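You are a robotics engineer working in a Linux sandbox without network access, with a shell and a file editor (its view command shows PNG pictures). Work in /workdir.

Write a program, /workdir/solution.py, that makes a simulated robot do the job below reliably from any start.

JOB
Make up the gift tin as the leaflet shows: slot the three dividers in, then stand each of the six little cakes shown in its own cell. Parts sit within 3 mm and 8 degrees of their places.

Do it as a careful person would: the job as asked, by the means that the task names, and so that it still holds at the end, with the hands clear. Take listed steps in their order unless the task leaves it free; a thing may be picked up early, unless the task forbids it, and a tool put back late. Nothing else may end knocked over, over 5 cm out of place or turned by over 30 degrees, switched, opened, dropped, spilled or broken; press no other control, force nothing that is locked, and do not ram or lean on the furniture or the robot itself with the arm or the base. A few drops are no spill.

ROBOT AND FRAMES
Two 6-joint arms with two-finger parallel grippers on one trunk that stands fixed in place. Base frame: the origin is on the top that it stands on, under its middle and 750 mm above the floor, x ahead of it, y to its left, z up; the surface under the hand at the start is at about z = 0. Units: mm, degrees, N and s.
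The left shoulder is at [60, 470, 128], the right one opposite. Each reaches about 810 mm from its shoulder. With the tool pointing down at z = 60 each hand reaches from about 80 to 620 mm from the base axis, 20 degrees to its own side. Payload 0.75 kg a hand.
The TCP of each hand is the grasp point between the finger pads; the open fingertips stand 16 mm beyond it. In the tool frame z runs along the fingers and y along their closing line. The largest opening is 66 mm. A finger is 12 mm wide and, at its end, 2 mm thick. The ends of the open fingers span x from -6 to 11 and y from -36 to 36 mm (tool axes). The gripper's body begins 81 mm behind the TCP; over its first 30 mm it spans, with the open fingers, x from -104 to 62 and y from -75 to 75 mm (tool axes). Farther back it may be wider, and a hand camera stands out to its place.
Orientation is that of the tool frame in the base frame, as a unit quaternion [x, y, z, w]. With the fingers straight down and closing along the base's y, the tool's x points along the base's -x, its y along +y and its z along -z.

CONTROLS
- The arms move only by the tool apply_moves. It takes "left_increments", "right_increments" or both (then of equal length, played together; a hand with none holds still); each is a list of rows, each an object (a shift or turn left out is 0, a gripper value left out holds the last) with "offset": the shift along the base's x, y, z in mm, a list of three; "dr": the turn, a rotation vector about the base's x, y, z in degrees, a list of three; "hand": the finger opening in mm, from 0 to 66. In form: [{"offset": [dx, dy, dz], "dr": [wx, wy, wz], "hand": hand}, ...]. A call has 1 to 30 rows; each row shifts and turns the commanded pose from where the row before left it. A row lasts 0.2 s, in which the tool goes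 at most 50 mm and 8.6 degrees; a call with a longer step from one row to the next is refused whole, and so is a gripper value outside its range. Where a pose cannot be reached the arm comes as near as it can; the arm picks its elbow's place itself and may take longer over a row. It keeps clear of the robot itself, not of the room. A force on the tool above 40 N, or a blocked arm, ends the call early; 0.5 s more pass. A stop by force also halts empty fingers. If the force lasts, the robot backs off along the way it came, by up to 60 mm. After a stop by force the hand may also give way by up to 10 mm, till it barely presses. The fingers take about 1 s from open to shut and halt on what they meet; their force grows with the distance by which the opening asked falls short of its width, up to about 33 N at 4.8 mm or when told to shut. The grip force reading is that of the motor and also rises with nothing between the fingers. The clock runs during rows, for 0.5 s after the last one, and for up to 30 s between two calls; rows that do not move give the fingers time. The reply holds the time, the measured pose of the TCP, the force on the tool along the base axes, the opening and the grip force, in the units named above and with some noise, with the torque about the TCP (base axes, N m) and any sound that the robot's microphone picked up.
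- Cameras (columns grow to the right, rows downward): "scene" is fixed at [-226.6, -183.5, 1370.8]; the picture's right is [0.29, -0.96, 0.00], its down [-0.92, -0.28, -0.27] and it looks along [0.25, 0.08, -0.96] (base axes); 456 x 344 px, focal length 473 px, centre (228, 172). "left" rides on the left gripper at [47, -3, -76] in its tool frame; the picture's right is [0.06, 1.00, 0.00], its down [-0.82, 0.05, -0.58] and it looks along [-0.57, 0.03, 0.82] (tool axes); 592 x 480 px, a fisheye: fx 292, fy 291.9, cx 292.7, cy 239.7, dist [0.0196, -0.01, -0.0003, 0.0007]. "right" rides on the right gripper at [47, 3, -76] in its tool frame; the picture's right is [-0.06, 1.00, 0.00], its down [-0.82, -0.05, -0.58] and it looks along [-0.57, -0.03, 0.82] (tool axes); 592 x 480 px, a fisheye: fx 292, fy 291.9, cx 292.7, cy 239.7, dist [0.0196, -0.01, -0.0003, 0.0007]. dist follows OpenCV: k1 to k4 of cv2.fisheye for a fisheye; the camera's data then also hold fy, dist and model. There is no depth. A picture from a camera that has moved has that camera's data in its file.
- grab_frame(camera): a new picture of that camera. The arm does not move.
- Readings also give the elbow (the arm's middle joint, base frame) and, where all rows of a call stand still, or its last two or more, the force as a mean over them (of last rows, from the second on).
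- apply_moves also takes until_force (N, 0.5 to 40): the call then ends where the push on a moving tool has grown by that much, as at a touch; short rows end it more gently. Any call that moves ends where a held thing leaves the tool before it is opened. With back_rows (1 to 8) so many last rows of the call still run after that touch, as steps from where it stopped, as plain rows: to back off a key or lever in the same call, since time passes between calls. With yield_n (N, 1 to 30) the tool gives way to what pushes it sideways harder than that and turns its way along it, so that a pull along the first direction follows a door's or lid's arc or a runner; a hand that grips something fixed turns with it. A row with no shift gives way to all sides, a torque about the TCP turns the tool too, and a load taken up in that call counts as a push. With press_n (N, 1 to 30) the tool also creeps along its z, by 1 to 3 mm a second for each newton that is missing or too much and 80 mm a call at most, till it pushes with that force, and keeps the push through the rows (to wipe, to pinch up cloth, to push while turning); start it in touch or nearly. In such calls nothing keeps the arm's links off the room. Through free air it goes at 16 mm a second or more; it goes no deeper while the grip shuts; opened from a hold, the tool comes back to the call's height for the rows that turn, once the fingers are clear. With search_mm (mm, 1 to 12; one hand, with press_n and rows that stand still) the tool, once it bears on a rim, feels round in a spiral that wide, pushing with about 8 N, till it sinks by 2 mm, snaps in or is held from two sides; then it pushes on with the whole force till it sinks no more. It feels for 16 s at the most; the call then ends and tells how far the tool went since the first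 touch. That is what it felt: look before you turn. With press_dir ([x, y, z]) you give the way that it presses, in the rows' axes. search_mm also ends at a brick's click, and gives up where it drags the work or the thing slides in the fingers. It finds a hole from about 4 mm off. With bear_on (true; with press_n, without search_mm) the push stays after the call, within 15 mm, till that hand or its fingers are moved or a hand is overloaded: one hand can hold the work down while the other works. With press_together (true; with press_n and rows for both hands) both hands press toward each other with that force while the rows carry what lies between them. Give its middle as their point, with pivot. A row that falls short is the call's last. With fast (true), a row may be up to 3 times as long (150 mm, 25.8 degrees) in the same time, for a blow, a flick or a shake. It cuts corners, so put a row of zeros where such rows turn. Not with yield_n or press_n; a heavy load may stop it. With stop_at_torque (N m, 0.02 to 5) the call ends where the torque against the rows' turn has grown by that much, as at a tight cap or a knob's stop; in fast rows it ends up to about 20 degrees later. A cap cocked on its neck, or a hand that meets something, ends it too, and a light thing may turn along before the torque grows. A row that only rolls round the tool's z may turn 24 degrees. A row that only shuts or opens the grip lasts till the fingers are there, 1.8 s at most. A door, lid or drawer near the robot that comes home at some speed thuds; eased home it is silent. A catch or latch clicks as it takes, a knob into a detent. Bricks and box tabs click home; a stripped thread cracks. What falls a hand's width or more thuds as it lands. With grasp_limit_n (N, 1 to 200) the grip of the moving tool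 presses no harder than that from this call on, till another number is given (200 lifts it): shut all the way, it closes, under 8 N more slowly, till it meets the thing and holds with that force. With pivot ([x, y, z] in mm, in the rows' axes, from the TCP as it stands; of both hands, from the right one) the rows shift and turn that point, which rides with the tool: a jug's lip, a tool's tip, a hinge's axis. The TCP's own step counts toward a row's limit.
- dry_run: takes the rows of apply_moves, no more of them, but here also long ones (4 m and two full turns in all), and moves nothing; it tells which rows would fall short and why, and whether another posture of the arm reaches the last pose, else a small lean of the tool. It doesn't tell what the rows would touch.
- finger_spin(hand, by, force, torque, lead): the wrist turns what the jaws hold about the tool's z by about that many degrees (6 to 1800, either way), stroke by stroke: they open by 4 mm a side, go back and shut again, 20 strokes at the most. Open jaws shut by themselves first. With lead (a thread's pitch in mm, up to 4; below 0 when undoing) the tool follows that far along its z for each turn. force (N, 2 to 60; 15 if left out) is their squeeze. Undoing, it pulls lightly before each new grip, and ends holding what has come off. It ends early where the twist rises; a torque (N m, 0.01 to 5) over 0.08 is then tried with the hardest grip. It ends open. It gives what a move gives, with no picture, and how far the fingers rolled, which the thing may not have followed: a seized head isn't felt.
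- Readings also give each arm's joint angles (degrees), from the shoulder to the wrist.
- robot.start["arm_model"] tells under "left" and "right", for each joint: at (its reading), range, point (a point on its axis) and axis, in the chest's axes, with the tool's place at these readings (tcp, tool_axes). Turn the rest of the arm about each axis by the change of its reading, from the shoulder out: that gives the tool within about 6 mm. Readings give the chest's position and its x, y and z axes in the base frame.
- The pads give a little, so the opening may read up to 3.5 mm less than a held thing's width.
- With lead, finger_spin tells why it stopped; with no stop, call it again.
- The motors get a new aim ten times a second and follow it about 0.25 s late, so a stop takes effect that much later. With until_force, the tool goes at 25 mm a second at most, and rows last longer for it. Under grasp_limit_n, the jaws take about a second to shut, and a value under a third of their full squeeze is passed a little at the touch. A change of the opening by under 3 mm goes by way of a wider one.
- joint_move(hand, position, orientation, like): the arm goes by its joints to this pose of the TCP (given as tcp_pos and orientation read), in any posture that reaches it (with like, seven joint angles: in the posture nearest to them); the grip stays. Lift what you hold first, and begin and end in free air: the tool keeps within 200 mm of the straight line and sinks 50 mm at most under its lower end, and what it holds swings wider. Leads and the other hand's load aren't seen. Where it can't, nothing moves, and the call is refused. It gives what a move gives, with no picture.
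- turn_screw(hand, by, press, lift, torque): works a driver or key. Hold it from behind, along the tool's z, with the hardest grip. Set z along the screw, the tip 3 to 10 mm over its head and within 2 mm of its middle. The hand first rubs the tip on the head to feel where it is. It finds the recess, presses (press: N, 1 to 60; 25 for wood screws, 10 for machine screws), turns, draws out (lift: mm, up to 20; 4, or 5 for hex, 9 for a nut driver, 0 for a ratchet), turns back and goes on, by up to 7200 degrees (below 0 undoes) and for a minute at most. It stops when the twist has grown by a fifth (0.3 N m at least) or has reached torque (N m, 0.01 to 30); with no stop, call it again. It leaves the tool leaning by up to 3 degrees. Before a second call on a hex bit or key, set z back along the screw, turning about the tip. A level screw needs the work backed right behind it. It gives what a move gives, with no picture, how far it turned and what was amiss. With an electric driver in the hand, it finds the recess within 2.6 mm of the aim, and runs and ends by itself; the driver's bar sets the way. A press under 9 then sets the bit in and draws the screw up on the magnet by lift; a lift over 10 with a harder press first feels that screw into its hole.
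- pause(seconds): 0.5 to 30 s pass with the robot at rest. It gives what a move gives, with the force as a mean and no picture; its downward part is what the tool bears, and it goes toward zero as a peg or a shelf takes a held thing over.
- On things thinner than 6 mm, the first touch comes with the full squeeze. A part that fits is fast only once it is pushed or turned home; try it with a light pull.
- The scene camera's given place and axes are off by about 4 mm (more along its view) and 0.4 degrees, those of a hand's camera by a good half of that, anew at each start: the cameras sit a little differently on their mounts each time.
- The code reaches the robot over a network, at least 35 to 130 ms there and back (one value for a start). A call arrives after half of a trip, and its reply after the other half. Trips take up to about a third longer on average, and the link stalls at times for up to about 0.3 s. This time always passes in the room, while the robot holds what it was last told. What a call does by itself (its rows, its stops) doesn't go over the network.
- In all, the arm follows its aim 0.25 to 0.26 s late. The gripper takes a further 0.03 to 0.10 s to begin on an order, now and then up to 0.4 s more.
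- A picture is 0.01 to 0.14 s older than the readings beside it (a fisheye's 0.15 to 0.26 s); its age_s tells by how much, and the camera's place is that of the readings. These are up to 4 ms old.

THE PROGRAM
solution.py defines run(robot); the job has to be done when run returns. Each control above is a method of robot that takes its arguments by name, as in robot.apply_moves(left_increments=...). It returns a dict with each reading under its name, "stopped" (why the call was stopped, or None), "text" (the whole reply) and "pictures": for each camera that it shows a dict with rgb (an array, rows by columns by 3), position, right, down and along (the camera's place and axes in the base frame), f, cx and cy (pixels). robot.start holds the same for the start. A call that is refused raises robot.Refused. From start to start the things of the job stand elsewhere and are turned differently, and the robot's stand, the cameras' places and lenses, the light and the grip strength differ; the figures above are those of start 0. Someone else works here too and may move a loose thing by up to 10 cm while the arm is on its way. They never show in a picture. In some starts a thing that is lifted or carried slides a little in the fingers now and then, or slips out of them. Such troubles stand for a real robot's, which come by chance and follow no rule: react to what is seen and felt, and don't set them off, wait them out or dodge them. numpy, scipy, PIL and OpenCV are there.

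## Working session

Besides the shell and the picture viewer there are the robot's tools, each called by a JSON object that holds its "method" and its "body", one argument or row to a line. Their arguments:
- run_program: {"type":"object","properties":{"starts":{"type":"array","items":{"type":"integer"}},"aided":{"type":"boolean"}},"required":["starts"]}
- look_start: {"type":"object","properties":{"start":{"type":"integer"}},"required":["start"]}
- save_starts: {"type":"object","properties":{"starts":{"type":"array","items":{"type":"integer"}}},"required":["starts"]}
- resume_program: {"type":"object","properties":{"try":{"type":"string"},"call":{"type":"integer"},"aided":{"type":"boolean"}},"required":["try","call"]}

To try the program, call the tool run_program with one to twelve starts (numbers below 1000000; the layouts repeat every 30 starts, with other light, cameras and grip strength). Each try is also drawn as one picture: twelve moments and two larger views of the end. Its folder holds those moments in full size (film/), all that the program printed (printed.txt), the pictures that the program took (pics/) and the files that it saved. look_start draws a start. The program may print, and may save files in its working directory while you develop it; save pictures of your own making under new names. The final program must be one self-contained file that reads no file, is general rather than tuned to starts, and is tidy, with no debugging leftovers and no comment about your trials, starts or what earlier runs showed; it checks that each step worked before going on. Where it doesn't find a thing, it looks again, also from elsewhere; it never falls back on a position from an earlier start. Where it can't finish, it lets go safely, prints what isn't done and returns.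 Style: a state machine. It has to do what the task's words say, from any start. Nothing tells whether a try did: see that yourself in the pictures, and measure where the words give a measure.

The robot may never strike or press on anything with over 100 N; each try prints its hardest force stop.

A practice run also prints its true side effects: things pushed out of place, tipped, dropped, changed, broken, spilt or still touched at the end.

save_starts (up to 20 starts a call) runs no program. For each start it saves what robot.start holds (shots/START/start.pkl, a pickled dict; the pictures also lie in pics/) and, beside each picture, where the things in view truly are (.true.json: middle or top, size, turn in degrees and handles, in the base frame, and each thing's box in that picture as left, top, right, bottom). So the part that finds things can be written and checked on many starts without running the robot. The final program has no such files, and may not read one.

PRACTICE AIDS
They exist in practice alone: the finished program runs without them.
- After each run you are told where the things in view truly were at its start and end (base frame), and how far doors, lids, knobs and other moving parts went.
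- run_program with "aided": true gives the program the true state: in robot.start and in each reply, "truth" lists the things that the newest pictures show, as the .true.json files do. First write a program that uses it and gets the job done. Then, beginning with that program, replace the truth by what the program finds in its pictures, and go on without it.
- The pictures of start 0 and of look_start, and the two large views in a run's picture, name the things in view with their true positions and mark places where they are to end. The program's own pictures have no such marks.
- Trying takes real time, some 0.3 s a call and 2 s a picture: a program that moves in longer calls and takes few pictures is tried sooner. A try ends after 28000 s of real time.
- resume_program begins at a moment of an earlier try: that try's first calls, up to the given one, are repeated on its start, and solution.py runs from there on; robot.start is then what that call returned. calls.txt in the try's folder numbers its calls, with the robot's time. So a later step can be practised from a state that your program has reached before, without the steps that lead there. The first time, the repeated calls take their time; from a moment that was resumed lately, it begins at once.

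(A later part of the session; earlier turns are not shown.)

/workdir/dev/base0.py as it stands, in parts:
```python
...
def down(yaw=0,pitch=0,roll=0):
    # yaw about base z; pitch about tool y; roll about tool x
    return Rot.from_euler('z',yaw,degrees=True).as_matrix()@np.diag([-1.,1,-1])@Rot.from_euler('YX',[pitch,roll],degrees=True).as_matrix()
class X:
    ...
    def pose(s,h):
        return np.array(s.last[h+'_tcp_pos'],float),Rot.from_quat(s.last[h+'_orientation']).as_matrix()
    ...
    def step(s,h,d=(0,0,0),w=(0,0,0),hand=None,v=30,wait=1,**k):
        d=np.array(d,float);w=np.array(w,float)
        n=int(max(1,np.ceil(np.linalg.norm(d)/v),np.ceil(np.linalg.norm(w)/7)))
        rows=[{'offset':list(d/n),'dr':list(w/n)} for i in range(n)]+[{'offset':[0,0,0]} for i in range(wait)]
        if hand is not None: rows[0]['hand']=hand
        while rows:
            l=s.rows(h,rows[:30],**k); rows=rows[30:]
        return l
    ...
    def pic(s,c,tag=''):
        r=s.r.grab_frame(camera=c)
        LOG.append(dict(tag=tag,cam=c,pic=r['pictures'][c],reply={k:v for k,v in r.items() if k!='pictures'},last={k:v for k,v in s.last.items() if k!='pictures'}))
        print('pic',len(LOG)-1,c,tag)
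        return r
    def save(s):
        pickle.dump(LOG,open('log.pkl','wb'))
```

View /workdir/runs/004_start2/film.png

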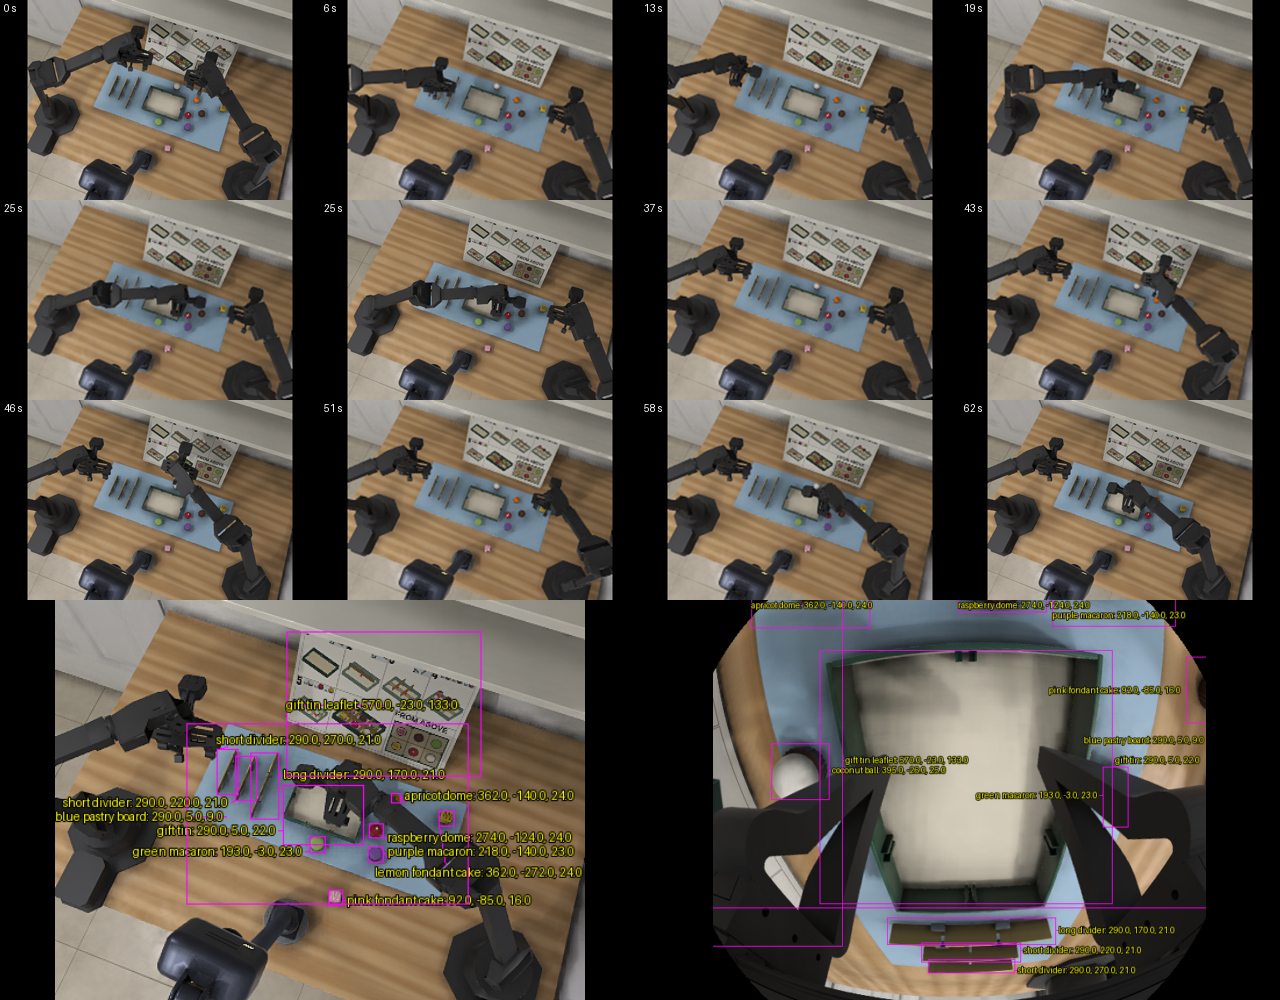

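```bash
cd /workdir; cat > dev/mont.py <<'E'
import sys,cv2,numpy as np,pickle
def mont(ims,cols=3,scale=1,out='/workdir/pics/m.png',labels=None):
    ims=[cv2.resize(i,None,fx=scale,fy=scale,interpolation=cv2.INTER_CUBIC if scale>1 else cv2.INTER_AREA) for i in ims]
    H=max(i.shape[0] for i in ims);W=max(i.shape[1] for i in ims)
    rows=(len(ims)+cols-1)//cols
    M=np.zeros((rows*H,min(cols,len(ims))*W,3),np.uint8)
    for k,i in enumerate(ims):
        i=np.ascontiguousarray(i)
        if labels: cv2.putText(i,str(labels[k]),(4,16),0,0.5,(0,255,255),1,cv2.LINE_AA)
        M[k//cols*H:k//cols*H+i.shape[0],k%cols*W:k%cols*W+i.shape[1]]=i
    cv2.imwrite(out,M)
def gam(i,g=0.7): return (255*(i/255.)**g).astype(np.uint8)
if __name__=='__main__':
    L=pickle.load(open(sys.argv[1]+'/log.pkl','rb'))
    ids=[int(a) for a in sys.argv[2].split(',')]
    mont([gam(L[i]['pic']['rgb'][...,::-1],0.8) for i in ids],int(sys.argv[3]),float(sys.argv[4]),labels=[f"{i} {L[i]['tag']}" for i in ids])
E
python3 dev/mont.py runs/004_start2 0,1,2,3,4,5 3 1; cp pics/m.png pics/m1.png;python3 dev/mont.py runs/004_start2 6,8,9,10,11,12 3 1; cp pics/m.png pics/m2.png; python3 dev/mont.py runs/004_start2 13,15,16,17,18,19 3 1
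```

```text
(no output)
```

View /workdir/pics/m1.png

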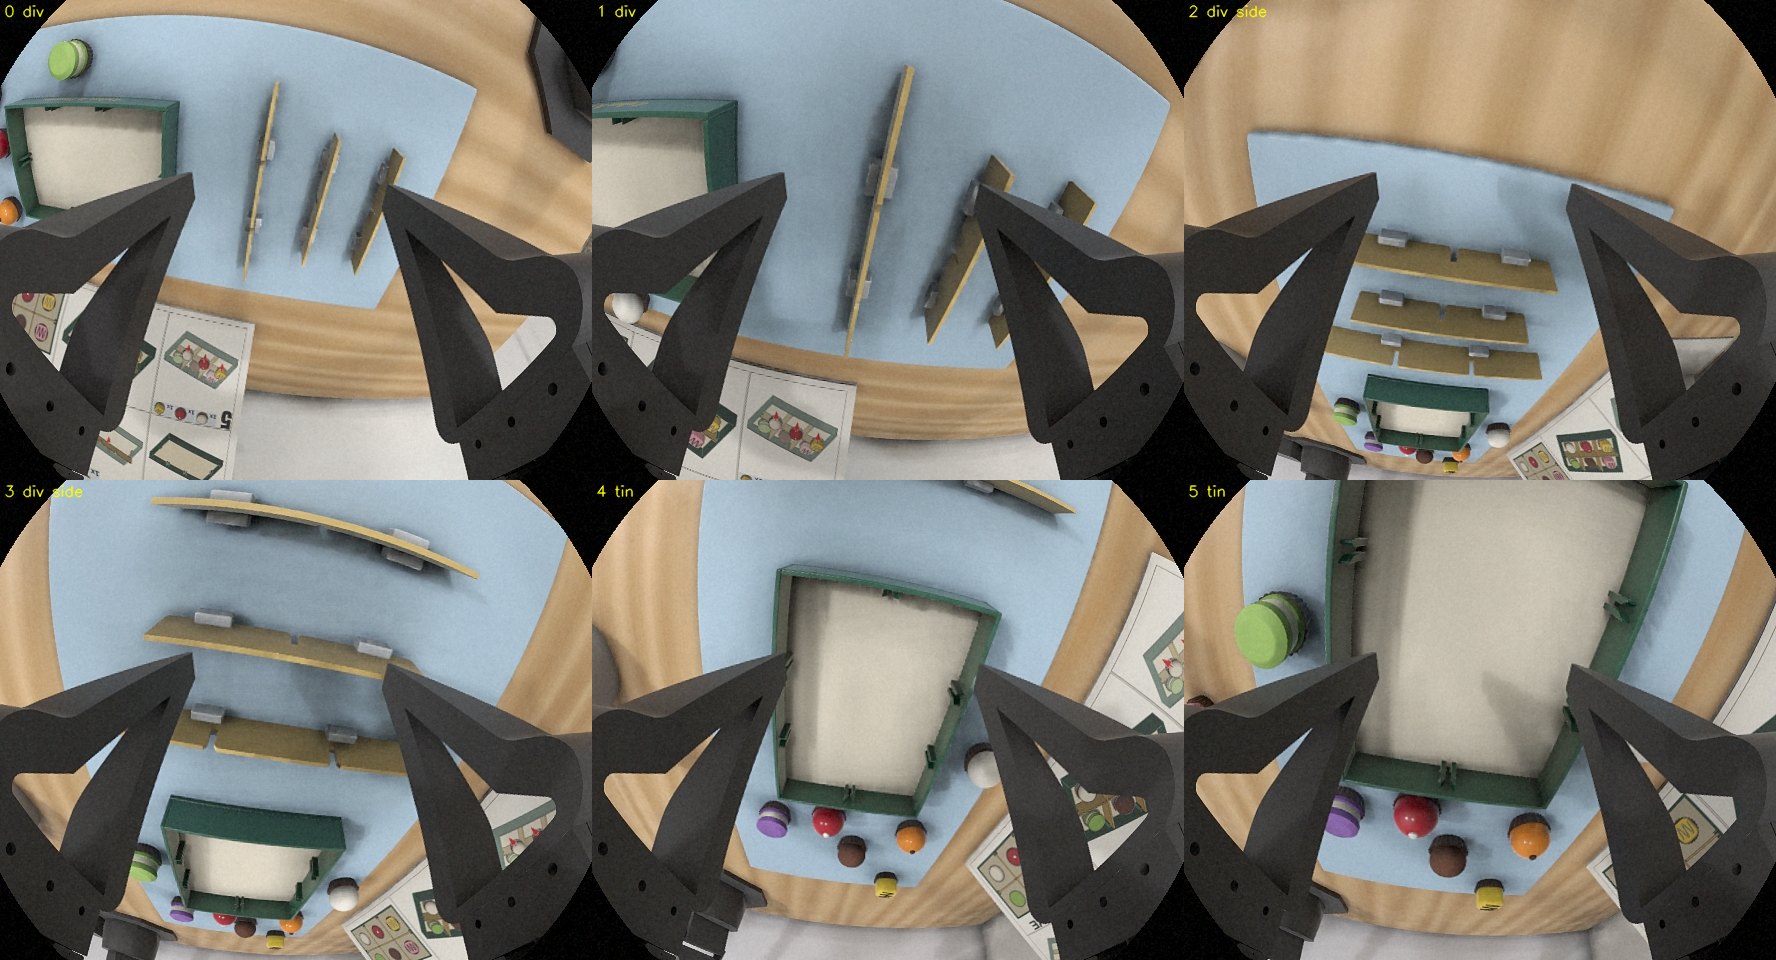

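View /workdir/pics/m2.png

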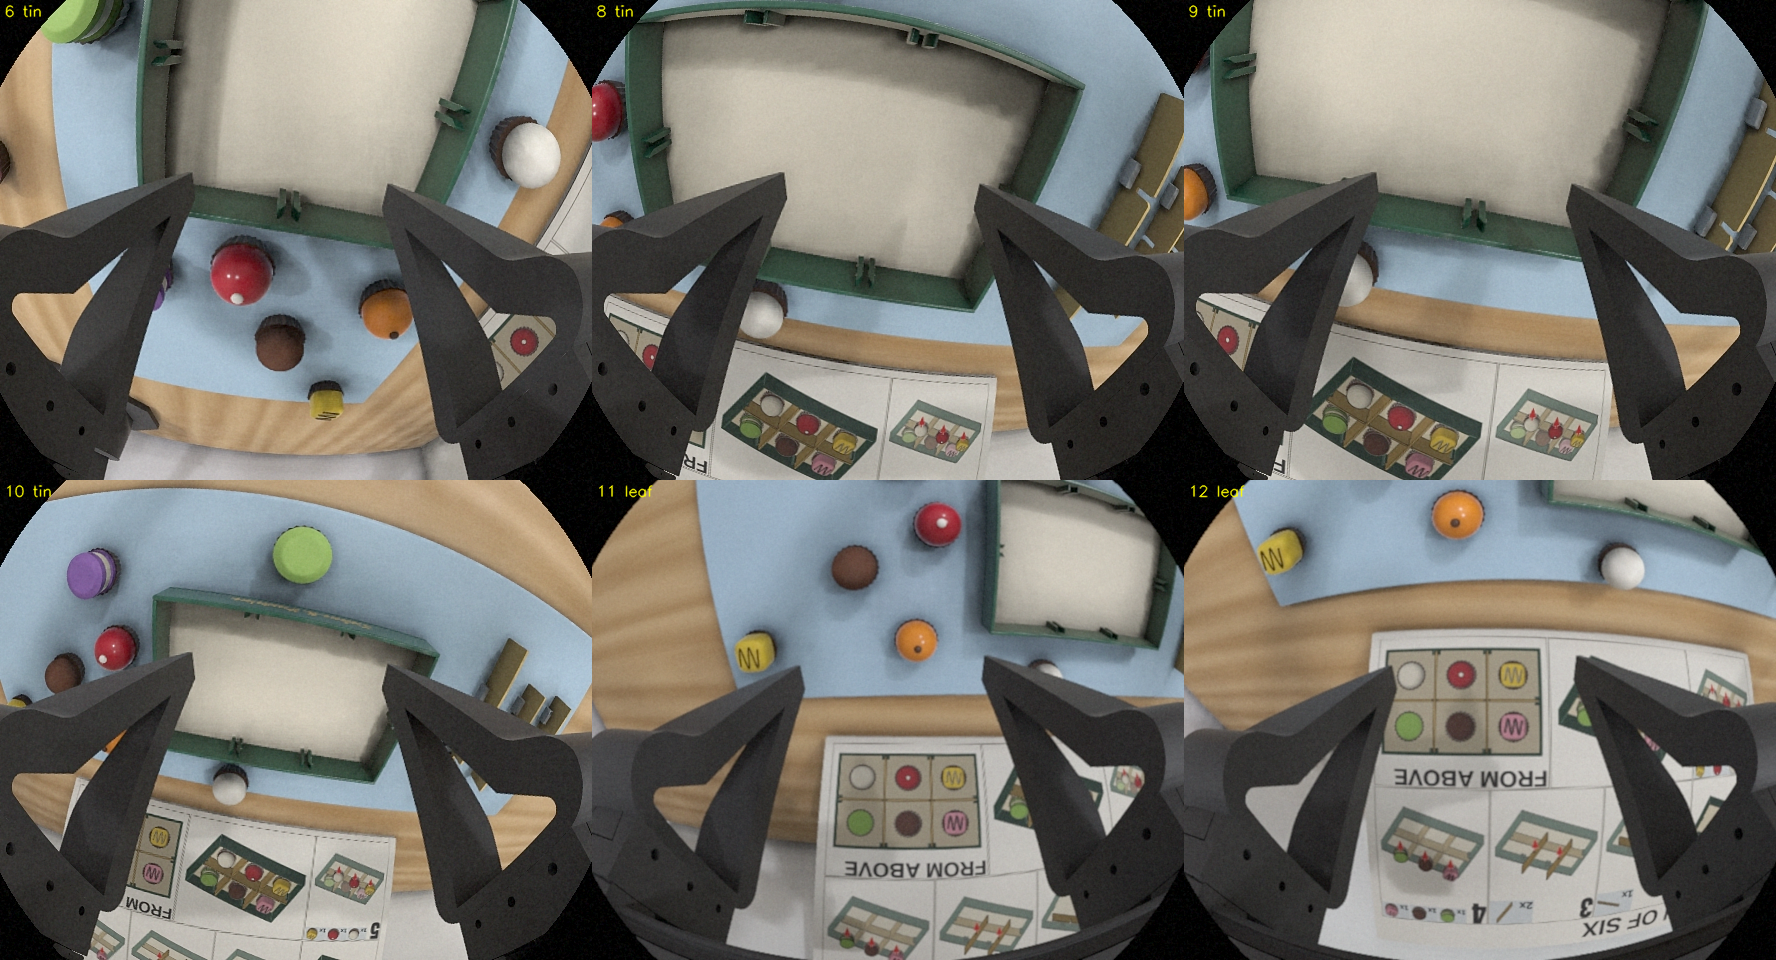

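View /workdir/pics/m.png

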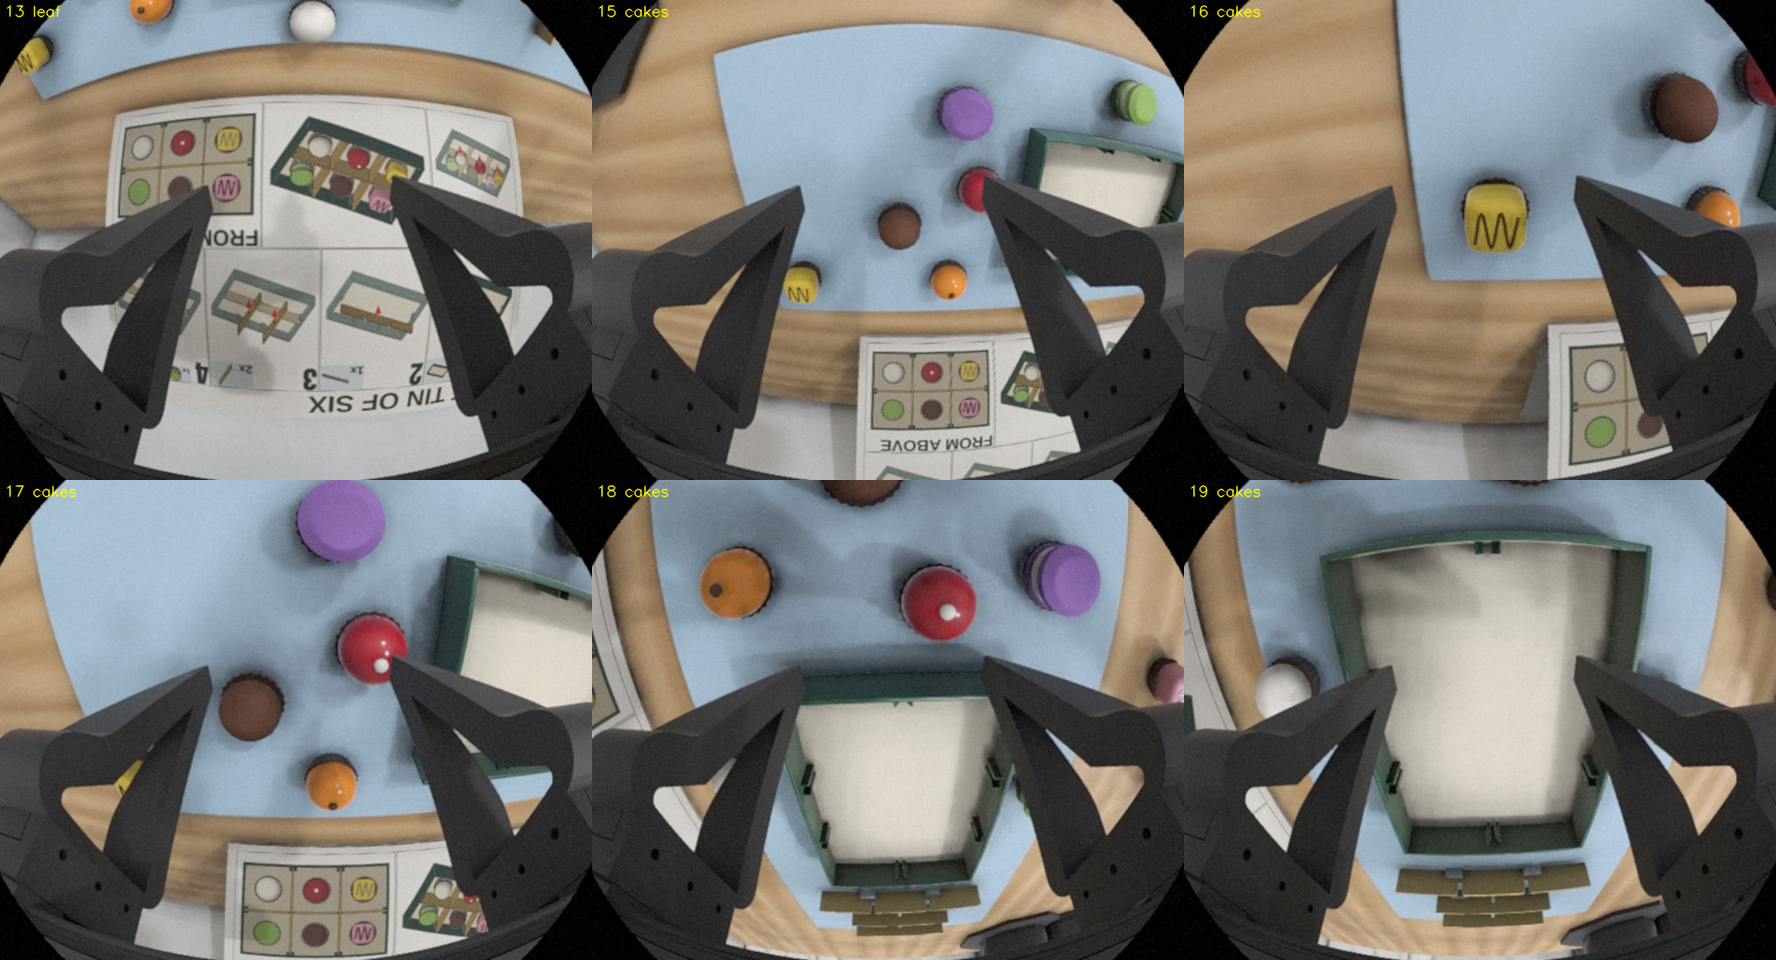

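```bash
cd /workdir; cat > dev/z.py <<'E'
import sys; sys.path.insert(0,'/workdir/dev')
from mont import *
L=pickle.load(open('runs/004_start2/log.pkl','rb'))
def c(i,x,y,r=40): return gam(L[i]['pic']['rgb'][max(0,y-r):y+r,max(0,x-r):x+r,::-1],0.55)
mont([c(6,289,205),c(6,452,112),c(6,165,52),c(8,332,40),c(9,55,65),c(19,304,68),c(3,295,160),c(3,335,275),c(3,215,250),c(18,310,215),c(3,230,40),c(1,285,190)],4,5.5)
E
python3 dev/z.py
```

```text
(no output)
```

View /workdir/pics/m.png

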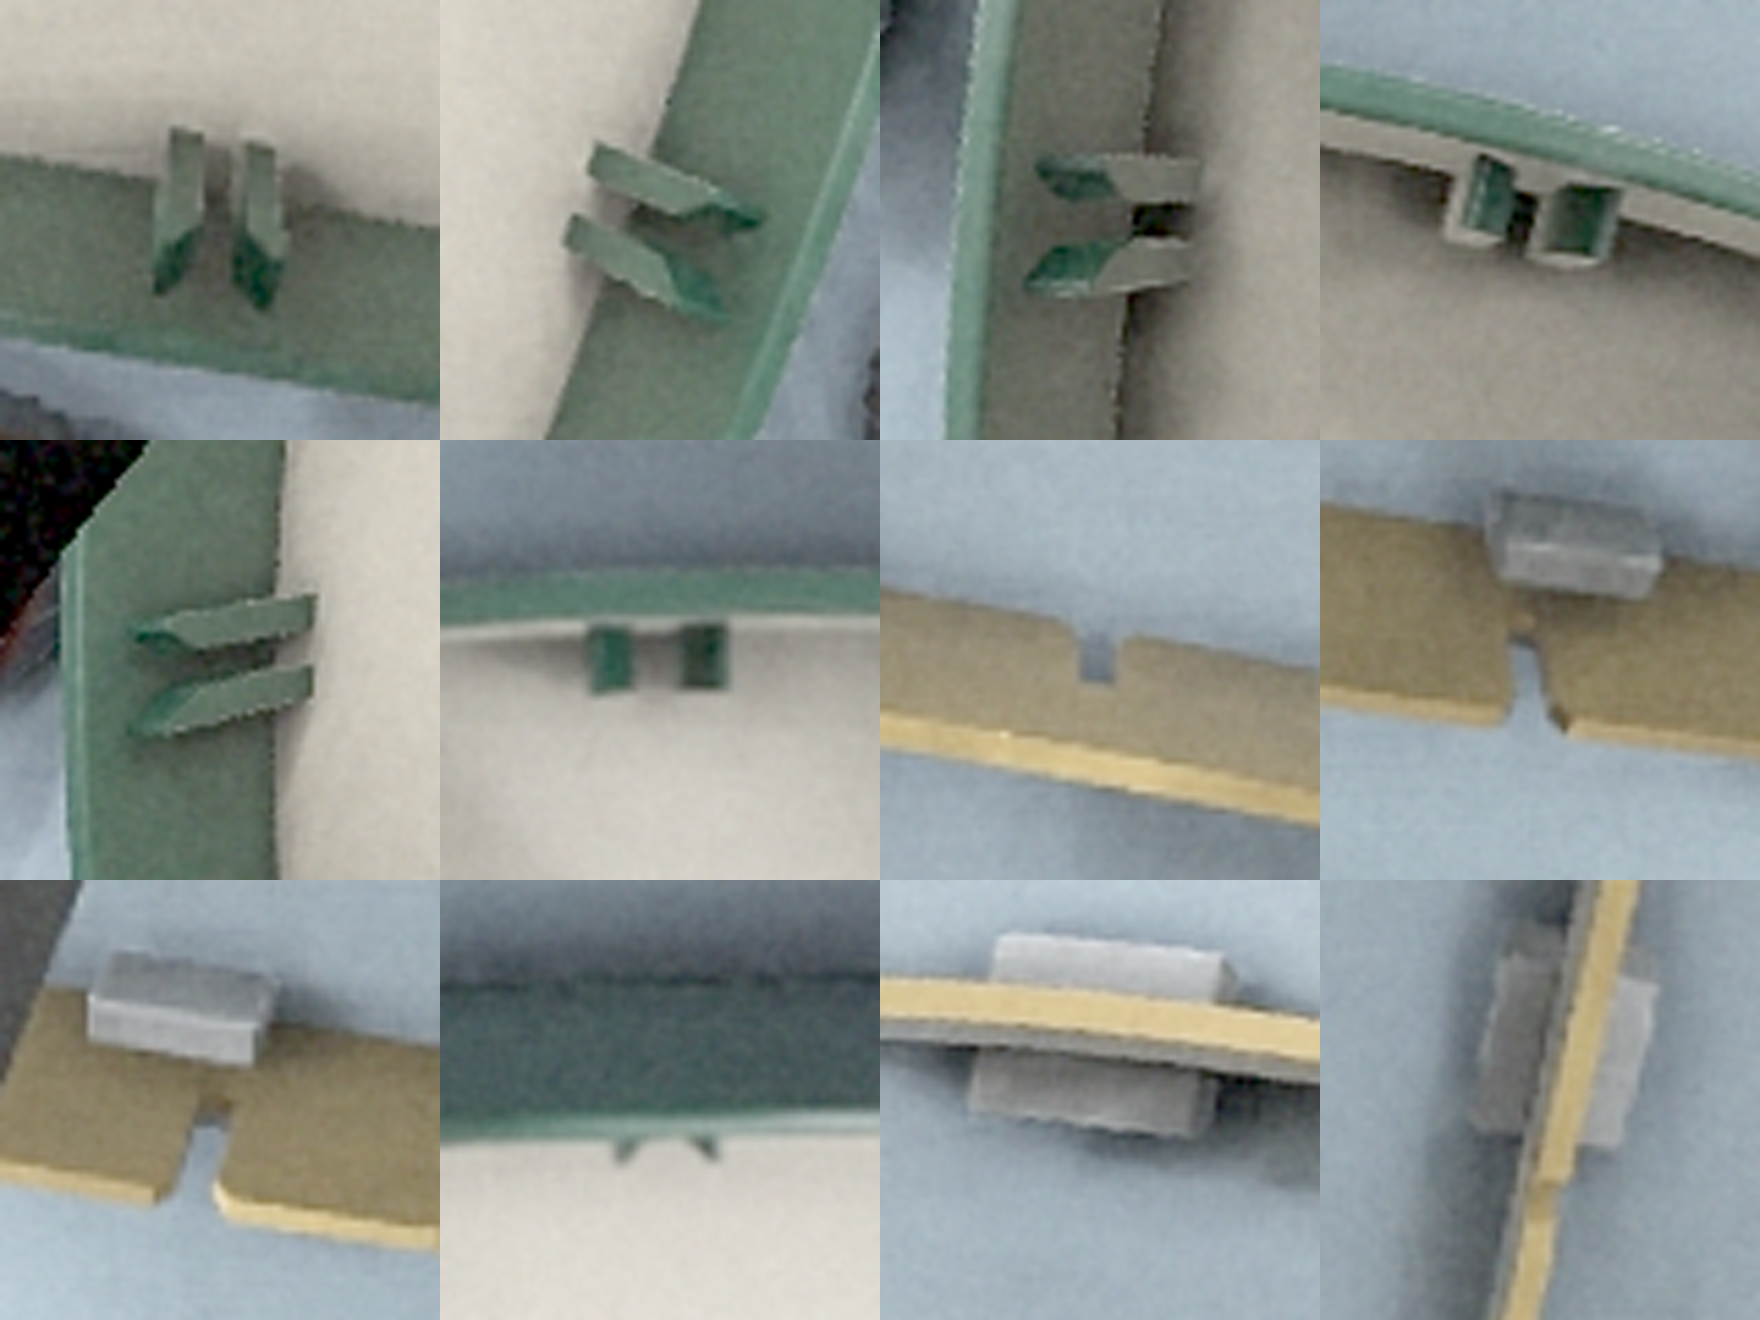

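```bash
cd /workdir; cat > dev/kin0.py <<'E'
def Rz(a):
    c,s=np.cos(np.radians(a)),np.sin(np.radians(a)); return np.array([[c,-s,0],[s,c,0],[0,0,1]])
def Ry(a):
    c,s=np.cos(np.radians(a)),np.sin(np.radians(a)); return np.array([[c,0,s],[0,1,0],[-s,0,c]])
def fk(h,q):
    s=1 if h=='right' else -1
    A=Rz(s*q[0]); p=np.array([60,-470*s,128.])+A@Ry(q[1])@[60,0,300]
    B=A@Ry(q[1]+q[2]); p=p+B[:,2]*300
    R=B@Rz(s*q[3])@Ry(q[4])@Rz(s*q[5])
    return p+R[:,2]*199.8,R
def ik(h,p,R):
    s=1 if h=='right' else -1
    w=p-199.8*R[:,2]-[60,-470*s,128.]
    a=np.degrees(np.arctan2(w[1],w[0])); r=np.hypot(w[0],w[1]); d=np.linalg.norm(w); L=np.hypot(60,300)
    e=np.degrees(np.arctan2(r,w[2]))
    u=e-np.degrees(np.arccos(np.clip((L*L+d*d-9e4)/(2*L*d),-1,1))); f=e+np.degrees(np.arccos(np.clip((9e4+d*d-L*L)/(600*d),-1,1)))
    q2=u-np.degrees(np.arctan2(60,300))
    M=(Rz(a)@Ry(f)).T@R
    return np.array([s*a,q2,f-q2,s*np.degrees(np.arctan2(M[1,2],M[0,2])),np.degrees(np.arccos(M[2,2])),s*np.degrees(np.arctan2(M[2,1],-M[2,0]))])
E
cat dev/base0.py dev/kin0.py > solution.py; cat >> solution.py <<'E'
def run(robot):
    x=X(robot)
    cmd={h:x.pose(h) for h in('left','right')}
    D=[]
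    def to(h,p,R,wait=1,hand=None):
        p0,R0=cmd[h]; cmd[h]=(np.array(p,float),R)
        l=x.step(h,p-p0,Rot.from_matrix(R@R0.T).as_rotvec(degrees=True),wait=wait,hand=hand)
        D.append((h,cmd[h],{k:v for k,v in l.items() if k not in('pictures','truth','text')}))
    to('right',np.array([250,-330,220.]),down(0))
    to('left',np.array([270,60,100.]),down(0))
    q=ik('left',*cmd['left'])
    for d in [1]*10+[-1]*14+[1]*14:
        q=q+d*np.array([.15,.15,-.15,.4,.4,.4]); to('left',*fk('left',q),wait=2)
    for i in range(3): to('left',*fk('left',q),wait=10)
    to('left',np.array([230,250,110.]),down(0))
    to('left',np.array([330,420,70.]),down(0,25))
    for w in [66,50,35,20,8,0,66]:
        to('left',*cmd['left'],wait=7,hand=w); x.pic('left','w%d'%w)
    to('right',np.array([330,-420,70.]),down(0,25))
    for w in [66,50,35,20,8,0,66]:
        to('right',*cmd['right'],wait=7,hand=w); x.pic('right','w%d'%w)
    to('right',np.array([260,-200,120.]),down(0))
    q=ik('right',*cmd['right'])
    for d in [1]*10+[-1]*14+[1]*14:
        q=q+d*np.array([.15,.15,-.15,.4,.4,.4]); to('right',*fk('right',q),wait=2)
    rng=np.random.default_rng(0)
    for h,s in(('right',-1),('left',1)):
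        to(h,np.array([260,250*s,150.]),down(0))
        for i in range(22):
            if i%2==0:
                p=np.array([rng.uniform(200,330),s*rng.uniform(20,220),rng.uniform(80,160)]);R=down(-s*rng.uniform(0,110),rng.uniform(-25,25),rng.uniform(-15,15))
            else:
                p=p+rng.normal(size=3)*5; R=Rot.from_rotvec(rng.normal(size=3)*3,degrees=True).as_matrix()@R
            to(h,p,R,wait=2); x.pic(h,'rand')
        to(h,np.array([260,400*s,200.]),down(0))
    pickle.dump(D,open('D.pkl','wb'))
    x.save()
E
```

```text
(no output)
```

{"method": "run_program", "body": {
  "starts": [2,21,54],
  "aided": true
}}

```text
start 2: the program ran to its end; ended at 242 s after 205 calls; force stops 0; side effects: none; picture: runs/005_start2/film.png
truly, at the start (base frame, mm): long divider middle [290.0, 170.0, 21.0], turned -180.0 degrees; short divider middle [290.0, 220.0, 21.0], turned -180.0 degrees; short divider middle [290.0, 270.0, 21.0], turned -180.0 degrees; pink fondant cake middle [92.0, -85.0, 16.0], turned 102.0 degrees; chocolate truffle middle [304.0, -183.0, 25.0], turned 12.0 degrees; green macaron middle [193.0, -3.0, 23.0], turned 158.0 degrees; lemon fondant cake middle [362.0, -272.0, 24.0], turned 90.0 degrees; raspberry dome middle [274.0, -124.0, 24.0], turned -92.0 degrees; coconut ball middle [395.0, -26.0, 25.0], turned -5.0 degrees; apricot dome middle [362.0, -140.0, 24.0], turned 72.0 degrees; purple macaron middle [218.0, -140.0, 23.0], turned 90.0 degrees; gift tin middle [290.0, 5.0, 22.0], turned -90.0 degrees; blue pastry board middle [290.0, 5.0, 9.0], turned -90.0 degrees; gift tin leaflet middle [570.0, -23.0, 133.0], turned -92.0 degrees
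truly, at the end (base frame, mm): long divider middle [290.0, 170.0, 21.0], turned -180.0 degrees; short divider middle [290.0, 220.0, 21.0], turned -180.0 degrees; short divider middle [290.0, 270.0, 21.0], turned -180.0 degrees; pink fondant cake middle [92.0, -85.0, 16.0], turned 102.0 degrees; chocolate truffle middle [304.0, -183.0, 25.0], turned 12.0 degrees; green macaron middle [193.0, -3.0, 23.0], turned 158.0 degrees; lemon fondant cake middle [362.0, -272.0, 24.0], turned 90.0 degrees; raspberry dome middle [274.0, -124.0, 24.0], turned -92.0 degrees; coconut ball middle [395.0, -26.0, 25.0], turned -5.0 degrees; purple macaron middle [218.0, -140.0, 23.0], turned 90.0 degrees; apricot dome middle [362.0, -140.0, 24.0], turned 72.0 degrees; gift tin middle [290.0, 5.0, 22.0], turned -90.0 degrees; blue pastry board middle [290.0, 5.0, 9.0], turned -90.0 degrees
, 104.7, 7.0, 54.7, 16.5] None []
pic 42 left rand
  t 209.9 left [269.0, 96.4, 156.8] [-15.37 -16.31 -36.48] [6.1, -8.5, 0.2] 66.1 0.0 [60.5, 1.1, 0.0, 105.3, 0.7, 51.6, 23.3] None []
pic 43 left rand
  t 212.3 left [229.5, 59.1, 129.5] [-10.5  -14.75 -79.88] [-3.0, 10.0, -1.4] 66.1 0.0 [66.4, 8.5, 0.0, 99.9, 3.2, 55.3, -15.6] None []
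pic 44 left rand
  t 213.5 left [227.5, 60.9, 127.8] [ -8.01 -10.51 -81.44] [-3.6, 8.9, -2.3] 66.1 0.1 [66.7, 10.7, 0.0, 96.5, 2.7, 60.9, -16.3] None []
pic 45 left rand
  t 217.2 left [208.0, 219.5, 125.3] [-15.66  12.55  -1.73] [5.7, -6.3, -0.3] 66.1 0.1 [45.9, -11.0, 0.0, 124.8, 22.0, 65.7, 35.0] None []
pic 46 left rand
  t 218.4 left [203.6, 217.7, 123.4] [-14.03  10.81  -2.76] [2.8, -2.0, -1.6] 66.1 0.0 [48.4, -11.3, 0.0, 125.0, 19.5, 64.8, 37.4] None []
pic 47 left rand
  t 221.2 left [273.1, 220.1, 85.5] [ 12.35   8.15 -57.68] [-4.4, 7.6, -0.9] 66.1 0.0 [54.0, 8.3, 0.0, 108.9, -7.7, 75.1, -1.3] None []
pic 48 left rand
  t 222.7 left [274.9, 215.3, 82.8] [ 15.36  10.95 -51.43] [-3.7, 7.0, -1.5] 66.1 0.1 [54.5, 12.1, 0.0, 104.9, -8.0, 79.7, 5.2] None []
pic 49 left rand
  t 225.5 left [257.0, 205.9, 140.0] [  -9.22  -22.52 -100.33] [4.5, -6.8, 1.8] 66.1 0.1 [47.9, -14.5, 0.0, 125.5, 11.6, 50.2, -59.7] None []
pic 50 left rand
  t 226.7 left [251.8, 221.4, 140.1] [-11.04 -29.3  -97.62] [3.5, -6.4, 1.3] 66.1 0.0 [45.1, -20.6, 0.0, 132.7, 16.6, 43.9, -64.2] None []
pic 51 left rand
  t 229.6 left [237.3, 170.6, 115.9] [ 15.9    8.79 -59.5 ] [-4.2, 9.4, -1.6] 66.1 0.1 [63.9, 11.6, 0.0, 98.6, -7.9, 85.5, 5.5] None []
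pic 52 left rand
  t 231.0 left [233.6, 163.1, 121.9] [ 22.69   7.52 -62.36] [-2.5, 9.7, -1.8] 66.1 0.1 [67.8, 13.8, 0.0, 95.4, -12.9, 89.7, 6.8] None []
pic 53 left rand
  t 233.2 left [319.7, 186.2, 116.7] [ -2.17   9.72 -91.58] [-6.6, 6.9, -2.6] 66.1 0.1 [46.5, 13.7, 0.0, 94.0, 2.0, 81.1, -45.8] None []
pic 54 left rand
  t 234.7 left [322.9, 182.7, 125.1] [ -1.51   9.06 -84.39] [-2.8, 2.4, 0.4] 66.1 0.0 [46.5, 13.8, 0.0, 92.2, 2.0, 82.2, -38.4] None []
pic 55 left rand
  t 236.7 left [296.9, 121.7, 106.9] [-24.42  -7.88 -98.97] [8.0, -8.6, 0.4] 66.1 0.0 [45.6, 12.1, 0.0, 101.0, 24.6, 63.7, -65.3] None []
pic 56 left rand
  t 238.1 left [304.1, 127.4, 104.2] [-21.04 -10.84 -92.54] [7.2, -6.5, 0.3] 66.1 0.0 [45.6, 9.9, 0.0, 104.3, 22.4, 58.2, -58.7] None []
pic 57 left rand
  t 241.8 left [253.2, 402.7, 198.0] [-1.72  0.23 -2.86] [-0.4, -1.0, -3.5] 66.1 0.1 [17.5, -29.4, 0.0, 123.4, 1.8, 85.8, 14.4] None []

start 21: the program ran to its end; ended at 247 s after 205 calls; force stops 0; side effects: none; picture: runs/005_start21/film.png
truly, at the start (base frame, mm): long divider middle [290.0, 170.0, 21.0], turned -180.0 degrees; short divider middle [290.0, 220.0, 21.0], turned -180.0 degrees; short divider middle [290.0, 270.0, 21.0], turned -180.0 degrees; pink fondant cake middle [128.0, -4.0, 16.0], turned 126.0 degrees; chocolate truffle middle [290.0, -140.0, 25.0], turned 81.0 degrees; green macaron middle [362.0, -206.0, 23.0], turned 81.0 degrees; lemon fondant cake middle [362.0, -272.0, 24.0], turned 90.0 degrees; raspberry dome middle [149.0, -169.0, 20.0], turned -96.0 degrees; coconut ball middle [311.0, -202.0, 25.0], turned 8.0 degrees; apricot dome middle [362.0, -140.0, 24.0], turned 72.0 degrees; gift tin middle [290.0, 5.0, 22.0],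 turned -90.0 degrees; purple macaron middle [218.0, -140.0, 23.0], turned 90.0 degrees; blue pastry board middle [290.0, 5.0, 9.0], turned -90.0 degrees; gift tin leaflet middle [556.0, 35.0, 133.0], turned -95.0 degrees
truly, at the end (base frame, mm): long divider middle [290.0, 170.0, 21.0], turned -180.0 degrees; short divider middle [290.0, 220.0, 21.0], turned -180.0 degrees; short divider middle [290.0, 270.0, 21.0], turned -180.0 degrees; pink fondant cake middle [128.0, -4.0, 16.0], turned 126.0 degrees; chocolate truffle middle [290.0, -140.0, 25.0], turned 81.0 degrees; green macaron middle [362.0, -206.0, 23.0], turned 81.0 degrees; lemon fondant cake middle [362.0, -272.0, 24.0], turned 90.0 degrees; raspberry dome middle [149.0, -169.0, 20.0], turned -96.0 degrees; coconut ball middle [311.0, -202.0, 25.0], turned 8.0 degrees; purple macaron middle [218.0, -140.0, 23.0], turned 90.0 degrees; apricot dome middle [362.0, -140.0, 24.0], turned 72.0 degrees; gift tin middle [290.0, 5.0, 22.0], turned -90.0 degrees; blue pastry board middle [290.0, 5.0, 9.0], turned -90.0 degrees
, 104.6, 7.1, 54.7, 16.3] None []
pic 42 left rand
  t 214.1 left [269.3, 96.3, 156.0] [-15.36 -16.3  -36.59] [5.9, -7.7, 1.1] 65.9 0.0 [60.5, 1.2, 0.0, 105.3, 0.7, 51.4, 23.1] None []
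pic 43 left rand
  t 216.6 left [229.3, 58.0, 130.3] [-10.5  -14.63 -80.14] [-3.8, 7.6, -0.9] 65.9 0.1 [66.4, 8.7, 0.0, 99.5, 3.5, 55.5, -15.9] None []
pic 44 left rand
  t 217.8 left [228.0, 60.4, 127.8] [ -8.02 -10.65 -82.08] [-2.6, 9.0, -2.8] 65.9 0.0 [66.6, 10.7, 0.0, 96.5, 2.8, 60.9, -16.9] None []
pic 45 left rand
  t 221.5 left [208.5, 220.1, 125.7] [-16.01  12.67  -1.73] [4.8, -5.9, -0.6] 65.9 0.1 [45.5, -11.1, 0.0, 124.9, 22.3, 65.7, 34.5] None []
pic 46 left rand
  t 222.8 left [204.1, 218.7, 124.1] [-14.28  10.82  -3.22] [5.9, -3.9, 0.3] 65.9 0.1 [48.1, -11.5, 0.0, 125.0, 19.6, 64.9, 36.7] None []
pic 47 left rand
  t 225.7 left [274.1, 221.2, 86.0] [ 12.36   8.04 -57.84] [-2.8, 5.4, 0.6] 65.9 0.0 [53.8, 8.1, 0.0, 109.0, -7.7, 75.0, -1.6] None []
pic 48 left rand
  t 227.2 left [275.0, 214.3, 83.7] [ 15.12  10.95 -51.55] [-4.4, 7.1, -0.3] 65.9 0.1 [54.5, 12.2, 0.0, 104.7, -7.8, 79.8, 5.0] None []
pic 49 left rand
  t 230.1 left [257.3, 205.9, 139.1] [  -9.23  -22.28 -100.84] [5.1, -7.1, 1.3] 65.9 0.1 [47.8, -14.3, 0.0, 125.3, 11.7, 50.5, -60.4] None []
pic 50 left rand
  t 231.4 left [252.7, 221.5, 139.7] [-11.18 -28.93 -97.83] [4.5, -5.9, 1.4] 65.9 0.1 [44.8, -20.3, 0.0, 132.4, 16.8, 44.3, -64.8] None []
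pic 51 left rand
  t 234.3 left [239.0, 171.2, 115.7] [ 16.16   9.04 -59.8 ] [-3.5, 8.7, -1.5] 65.9 0.1 [63.6, 11.7, 0.0, 98.5, -8.0, 85.6, 5.0] None []
pic 52 left rand
  t 235.8 left [235.3, 163.0, 121.9] [ 22.43   7.52 -62.32] [-1.5, 6.5, -1.3] 65.9 0.1 [67.5, 13.9, 0.0, 95.3, -12.9, 89.5, 6.6] None []
pic 53 left rand
  t 238.1 left [319.2, 185.4, 115.9] [ -2.56   9.98 -91.73] [-6.9, 5.4, -2.0] 65.9 0.0 [46.5, 14.0, 0.0, 93.8, 2.3, 81.2, -46.0] None []
pic 54 left rand
  t 239.6 left [322.8, 182.6, 124.1] [ -1.76   9.44 -84.86] [-5.5, 6.1, -2.3] 65.9 0.1 [46.4, 14.0, 0.0, 92.1, 2.2, 82.3, -39.1] None []
pic 55 left rand
  t 241.6 left [297.4, 121.4, 106.3] [-24.19  -8.02 -99.41] [8.4, -8.3, -0.1] 65.9 0.0 [45.6, 12.2, 0.0, 100.9, 24.4, 63.6, -65.6] None []
pic 56 left rand
  t 243.1 left [303.7, 126.5, 103.9] [-21.32 -10.85 -93.17] [7.7, -6.8, -0.8] 65.9 0.1 [45.6, 10.1, 0.0, 104.1, 22.7, 58.4, -59.5] None []
pic 57 left rand
  t 246.8 left [255.2, 402.1, 198.7] [-2.06  0.   -3.55] [2.9, -2.6, -2.2] 65.9 0.0 [17.3, -29.2, 0.0, 123.2, 2.0, 85.5, 13.5] None []

start 54: the program ran to its end; ended at 247 s after 205 calls; force stops 0; side effects: none; picture: runs/005_start54/film.png
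truly, at the start (base frame, mm): long divider middle [290.0, 170.0, 21.0], turned -180.0 degrees; short divider middle [290.0, 220.0, 21.0], turned -180.0 degrees; short divider middle [290.0, 270.0, 21.0], turned -180.0 degrees; pink fondant cake middle [218.0, -272.0, 24.0], turned 108.0 degrees; chocolate truffle middle [165.0, -99.0, 25.0], turned -113.0 degrees; green macaron middle [303.0, -128.0, 23.0], turned 179.0 degrees; lemon fondant cake middle [126.0, -192.0, 16.0], turned 9.0 degrees; raspberry dome middle [379.0, -198.0, 24.0], turned 147.0 degrees; coconut ball middle [290.0, -272.0, 25.0], turned 99.0 degrees; apricot dome middle [362.0, -140.0, 24.0], turned 72.0 degrees; gift tin middle [290.0, 5.0, 22.0], turned -90.0 degrees; purple macaron middle [218.0, -140.0, 23.0], turned 90.0 degrees; blue pastry board middle [290.0, 5.0, 9.0], turned -90.0 degrees; gift tin leaflet middle [553.0, 30.0, 133.0], turned -92.0 degrees
truly, at the end (base frame, mm): long divider middle [290.0, 170.0, 21.0], turned -180.0 degrees; short divider middle [290.0, 220.0, 21.0], turned -180.0 degrees; short divider middle [290.0, 270.0, 21.0], turned -180.0 degrees; pink fondant cake middle [218.0, -272.0, 24.0], turned 108.0 degrees; chocolate truffle middle [165.0, -99.0, 25.0], turned -113.0 degrees; green macaron middle [303.0, -128.0, 23.0], turned 179.0 degrees; lemon fondant cake middle [126.0, -192.0, 16.0], turned 9.0 degrees; raspberry dome middle [379.0, -198.0, 24.0], turned 147.0 degrees; coconut ball middle [290.0, -272.0, 25.0], turned 99.0 degrees; purple macaron middle [218.0, -140.0, 23.0], turned 90.0 degrees; apricot dome middle [362.0, -140.0, 24.0], turned 72.0 degrees; gift tin middle [290.0, 5.0, 22.0], turned -90.0 degrees; blue pastry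 board middle [290.0, 5.0, 9.0], turned -90.0 degrees
 104.8, 7.3, 54.4, 15.5] None []
pic 42 left rand
  t 214.1 left [269.8, 96.7, 155.9] [-15.72 -16.43 -36.72] [5.2, -8.5, 1.7] 65.4 0.1 [60.3, 1.1, 0.0, 105.6, 1.1, 51.1, 22.4] None []
pic 43 left rand
  t 216.5 left [229.1, 58.0, 128.6] [-10.76 -14.38 -80.3 ] [-3.9, 8.9, -2.0] 65.4 0.0 [66.3, 8.8, 0.0, 99.7, 3.7, 55.3, -16.4] None []
pic 44 left rand
  t 217.8 left [227.6, 60.0, 126.4] [ -8.4  -10.66 -81.98] [-4.2, 9.4, -2.1] 65.4 0.1 [66.6, 10.8, 0.0, 96.7, 3.1, 60.5, -17.1] None []
pic 45 left rand
  t 221.5 left [207.1, 219.2, 125.7] [-16.    12.09  -1.84] [5.0, -6.5, 0.0] 65.4 0.1 [46.1, -11.5, 0.0, 125.2, 22.0, 65.1, 35.0] None []
pic 46 left rand
  t 222.8 left [203.1, 218.5, 123.3] [-14.39  10.82  -3.22] [6.7, -5.3, 0.2] 65.4 0.0 [48.2, -11.6, 0.0, 125.3, 19.7, 64.6, 36.6] None []
pic 47 left rand
  t 225.8 left [274.0, 220.4, 85.1] [ 12.24   7.92 -57.95] [-4.2, 6.3, -0.4] 65.4 0.1 [53.9, 8.3, 0.0, 109.0, -7.7, 74.8, -1.6] None []
pic 48 left rand
  t 227.3 left [274.8, 214.3, 82.8] [ 15.01  11.08 -51.7 ] [-3.6, 7.0, -0.6] 65.4 0.0 [54.5, 12.2, 0.0, 104.8, -7.7, 79.6, 4.8] None []
pic 49 left rand
  t 230.2 left [256.7, 207.0, 139.1] [  -9.23  -22.55 -100.74] [3.2, -7.0, 2.2] 65.4 0.0 [47.7, -14.7, 0.0, 125.8, 11.8, 50.2, -60.5] None []
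pic 50 left rand
  t 231.6 left [251.8, 222.5, 139.0] [-11.57 -29.05 -97.79] [4.4, -6.0, 1.6] 65.4 0.0 [44.6, -20.5, 0.0, 132.8, 17.4, 44.1, -65.4] None []
pic 51 left rand
  t 234.4 left [238.3, 170.1, 115.1] [ 15.9    8.8  -59.76] [-3.9, 9.1, -1.6] 65.4 0.1 [63.8, 11.7, 0.0, 98.6, -7.9, 85.3, 5.3] None []
pic 52 left rand
  t 235.9 left [234.5, 162.2, 120.8] [ 22.09   7.65 -62.5 ] [-2.8, 9.4, -0.9] 65.4 0.1 [67.5, 13.9, 0.0, 95.4, -12.5, 89.2, 6.4] None []
pic 53 left rand
  t 238.2 left [318.6, 186.2, 117.0] [ -2.3    9.72 -91.58] [-6.9, 6.4, -1.0] 65.4 0.1 [46.6, 13.5, 0.0, 94.2, 2.1, 80.9, -45.8] None []
pic 54 left rand
  t 239.7 left [323.1, 182.4, 124.4] [ -1.89   9.19 -84.87] [-7.3, 6.6, -1.5] 65.4 0.0 [46.4, 13.9, 0.0, 92.2, 2.2, 82.1, -39.1] None []
pic 55 left rand
  t 241.8 left [297.2, 122.3, 106.1] [-24.71  -8.15 -99.11] [8.1, -7.9, -0.1] 65.4 0.2 [45.4, 12.1, 0.0, 101.2, 24.9, 63.6, -66.0] None []
pic 56 left rand
  t 243.3 left [304.8, 127.5, 103.0] [-21.57 -10.72 -92.99] [8.3, -6.3, -0.9] 65.4 0.0 [45.4, 10.2, 0.0, 104.2, 23.0, 58.4, -59.8] None []
pic 57 left rand
  t 247.0 left [253.7, 402.2, 196.4] [-1.95  0.   -3.44] [-0.2, -1.0, -3.2] 65.4 0.0 [17.5, -29.5, 0.0, 123.8, 1.9, 85.3, 13.9] None []
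```

```bash
ls /workdir/runs
```

```text
002_start1
004_start2
005_start2
005_start21
005_start54
```

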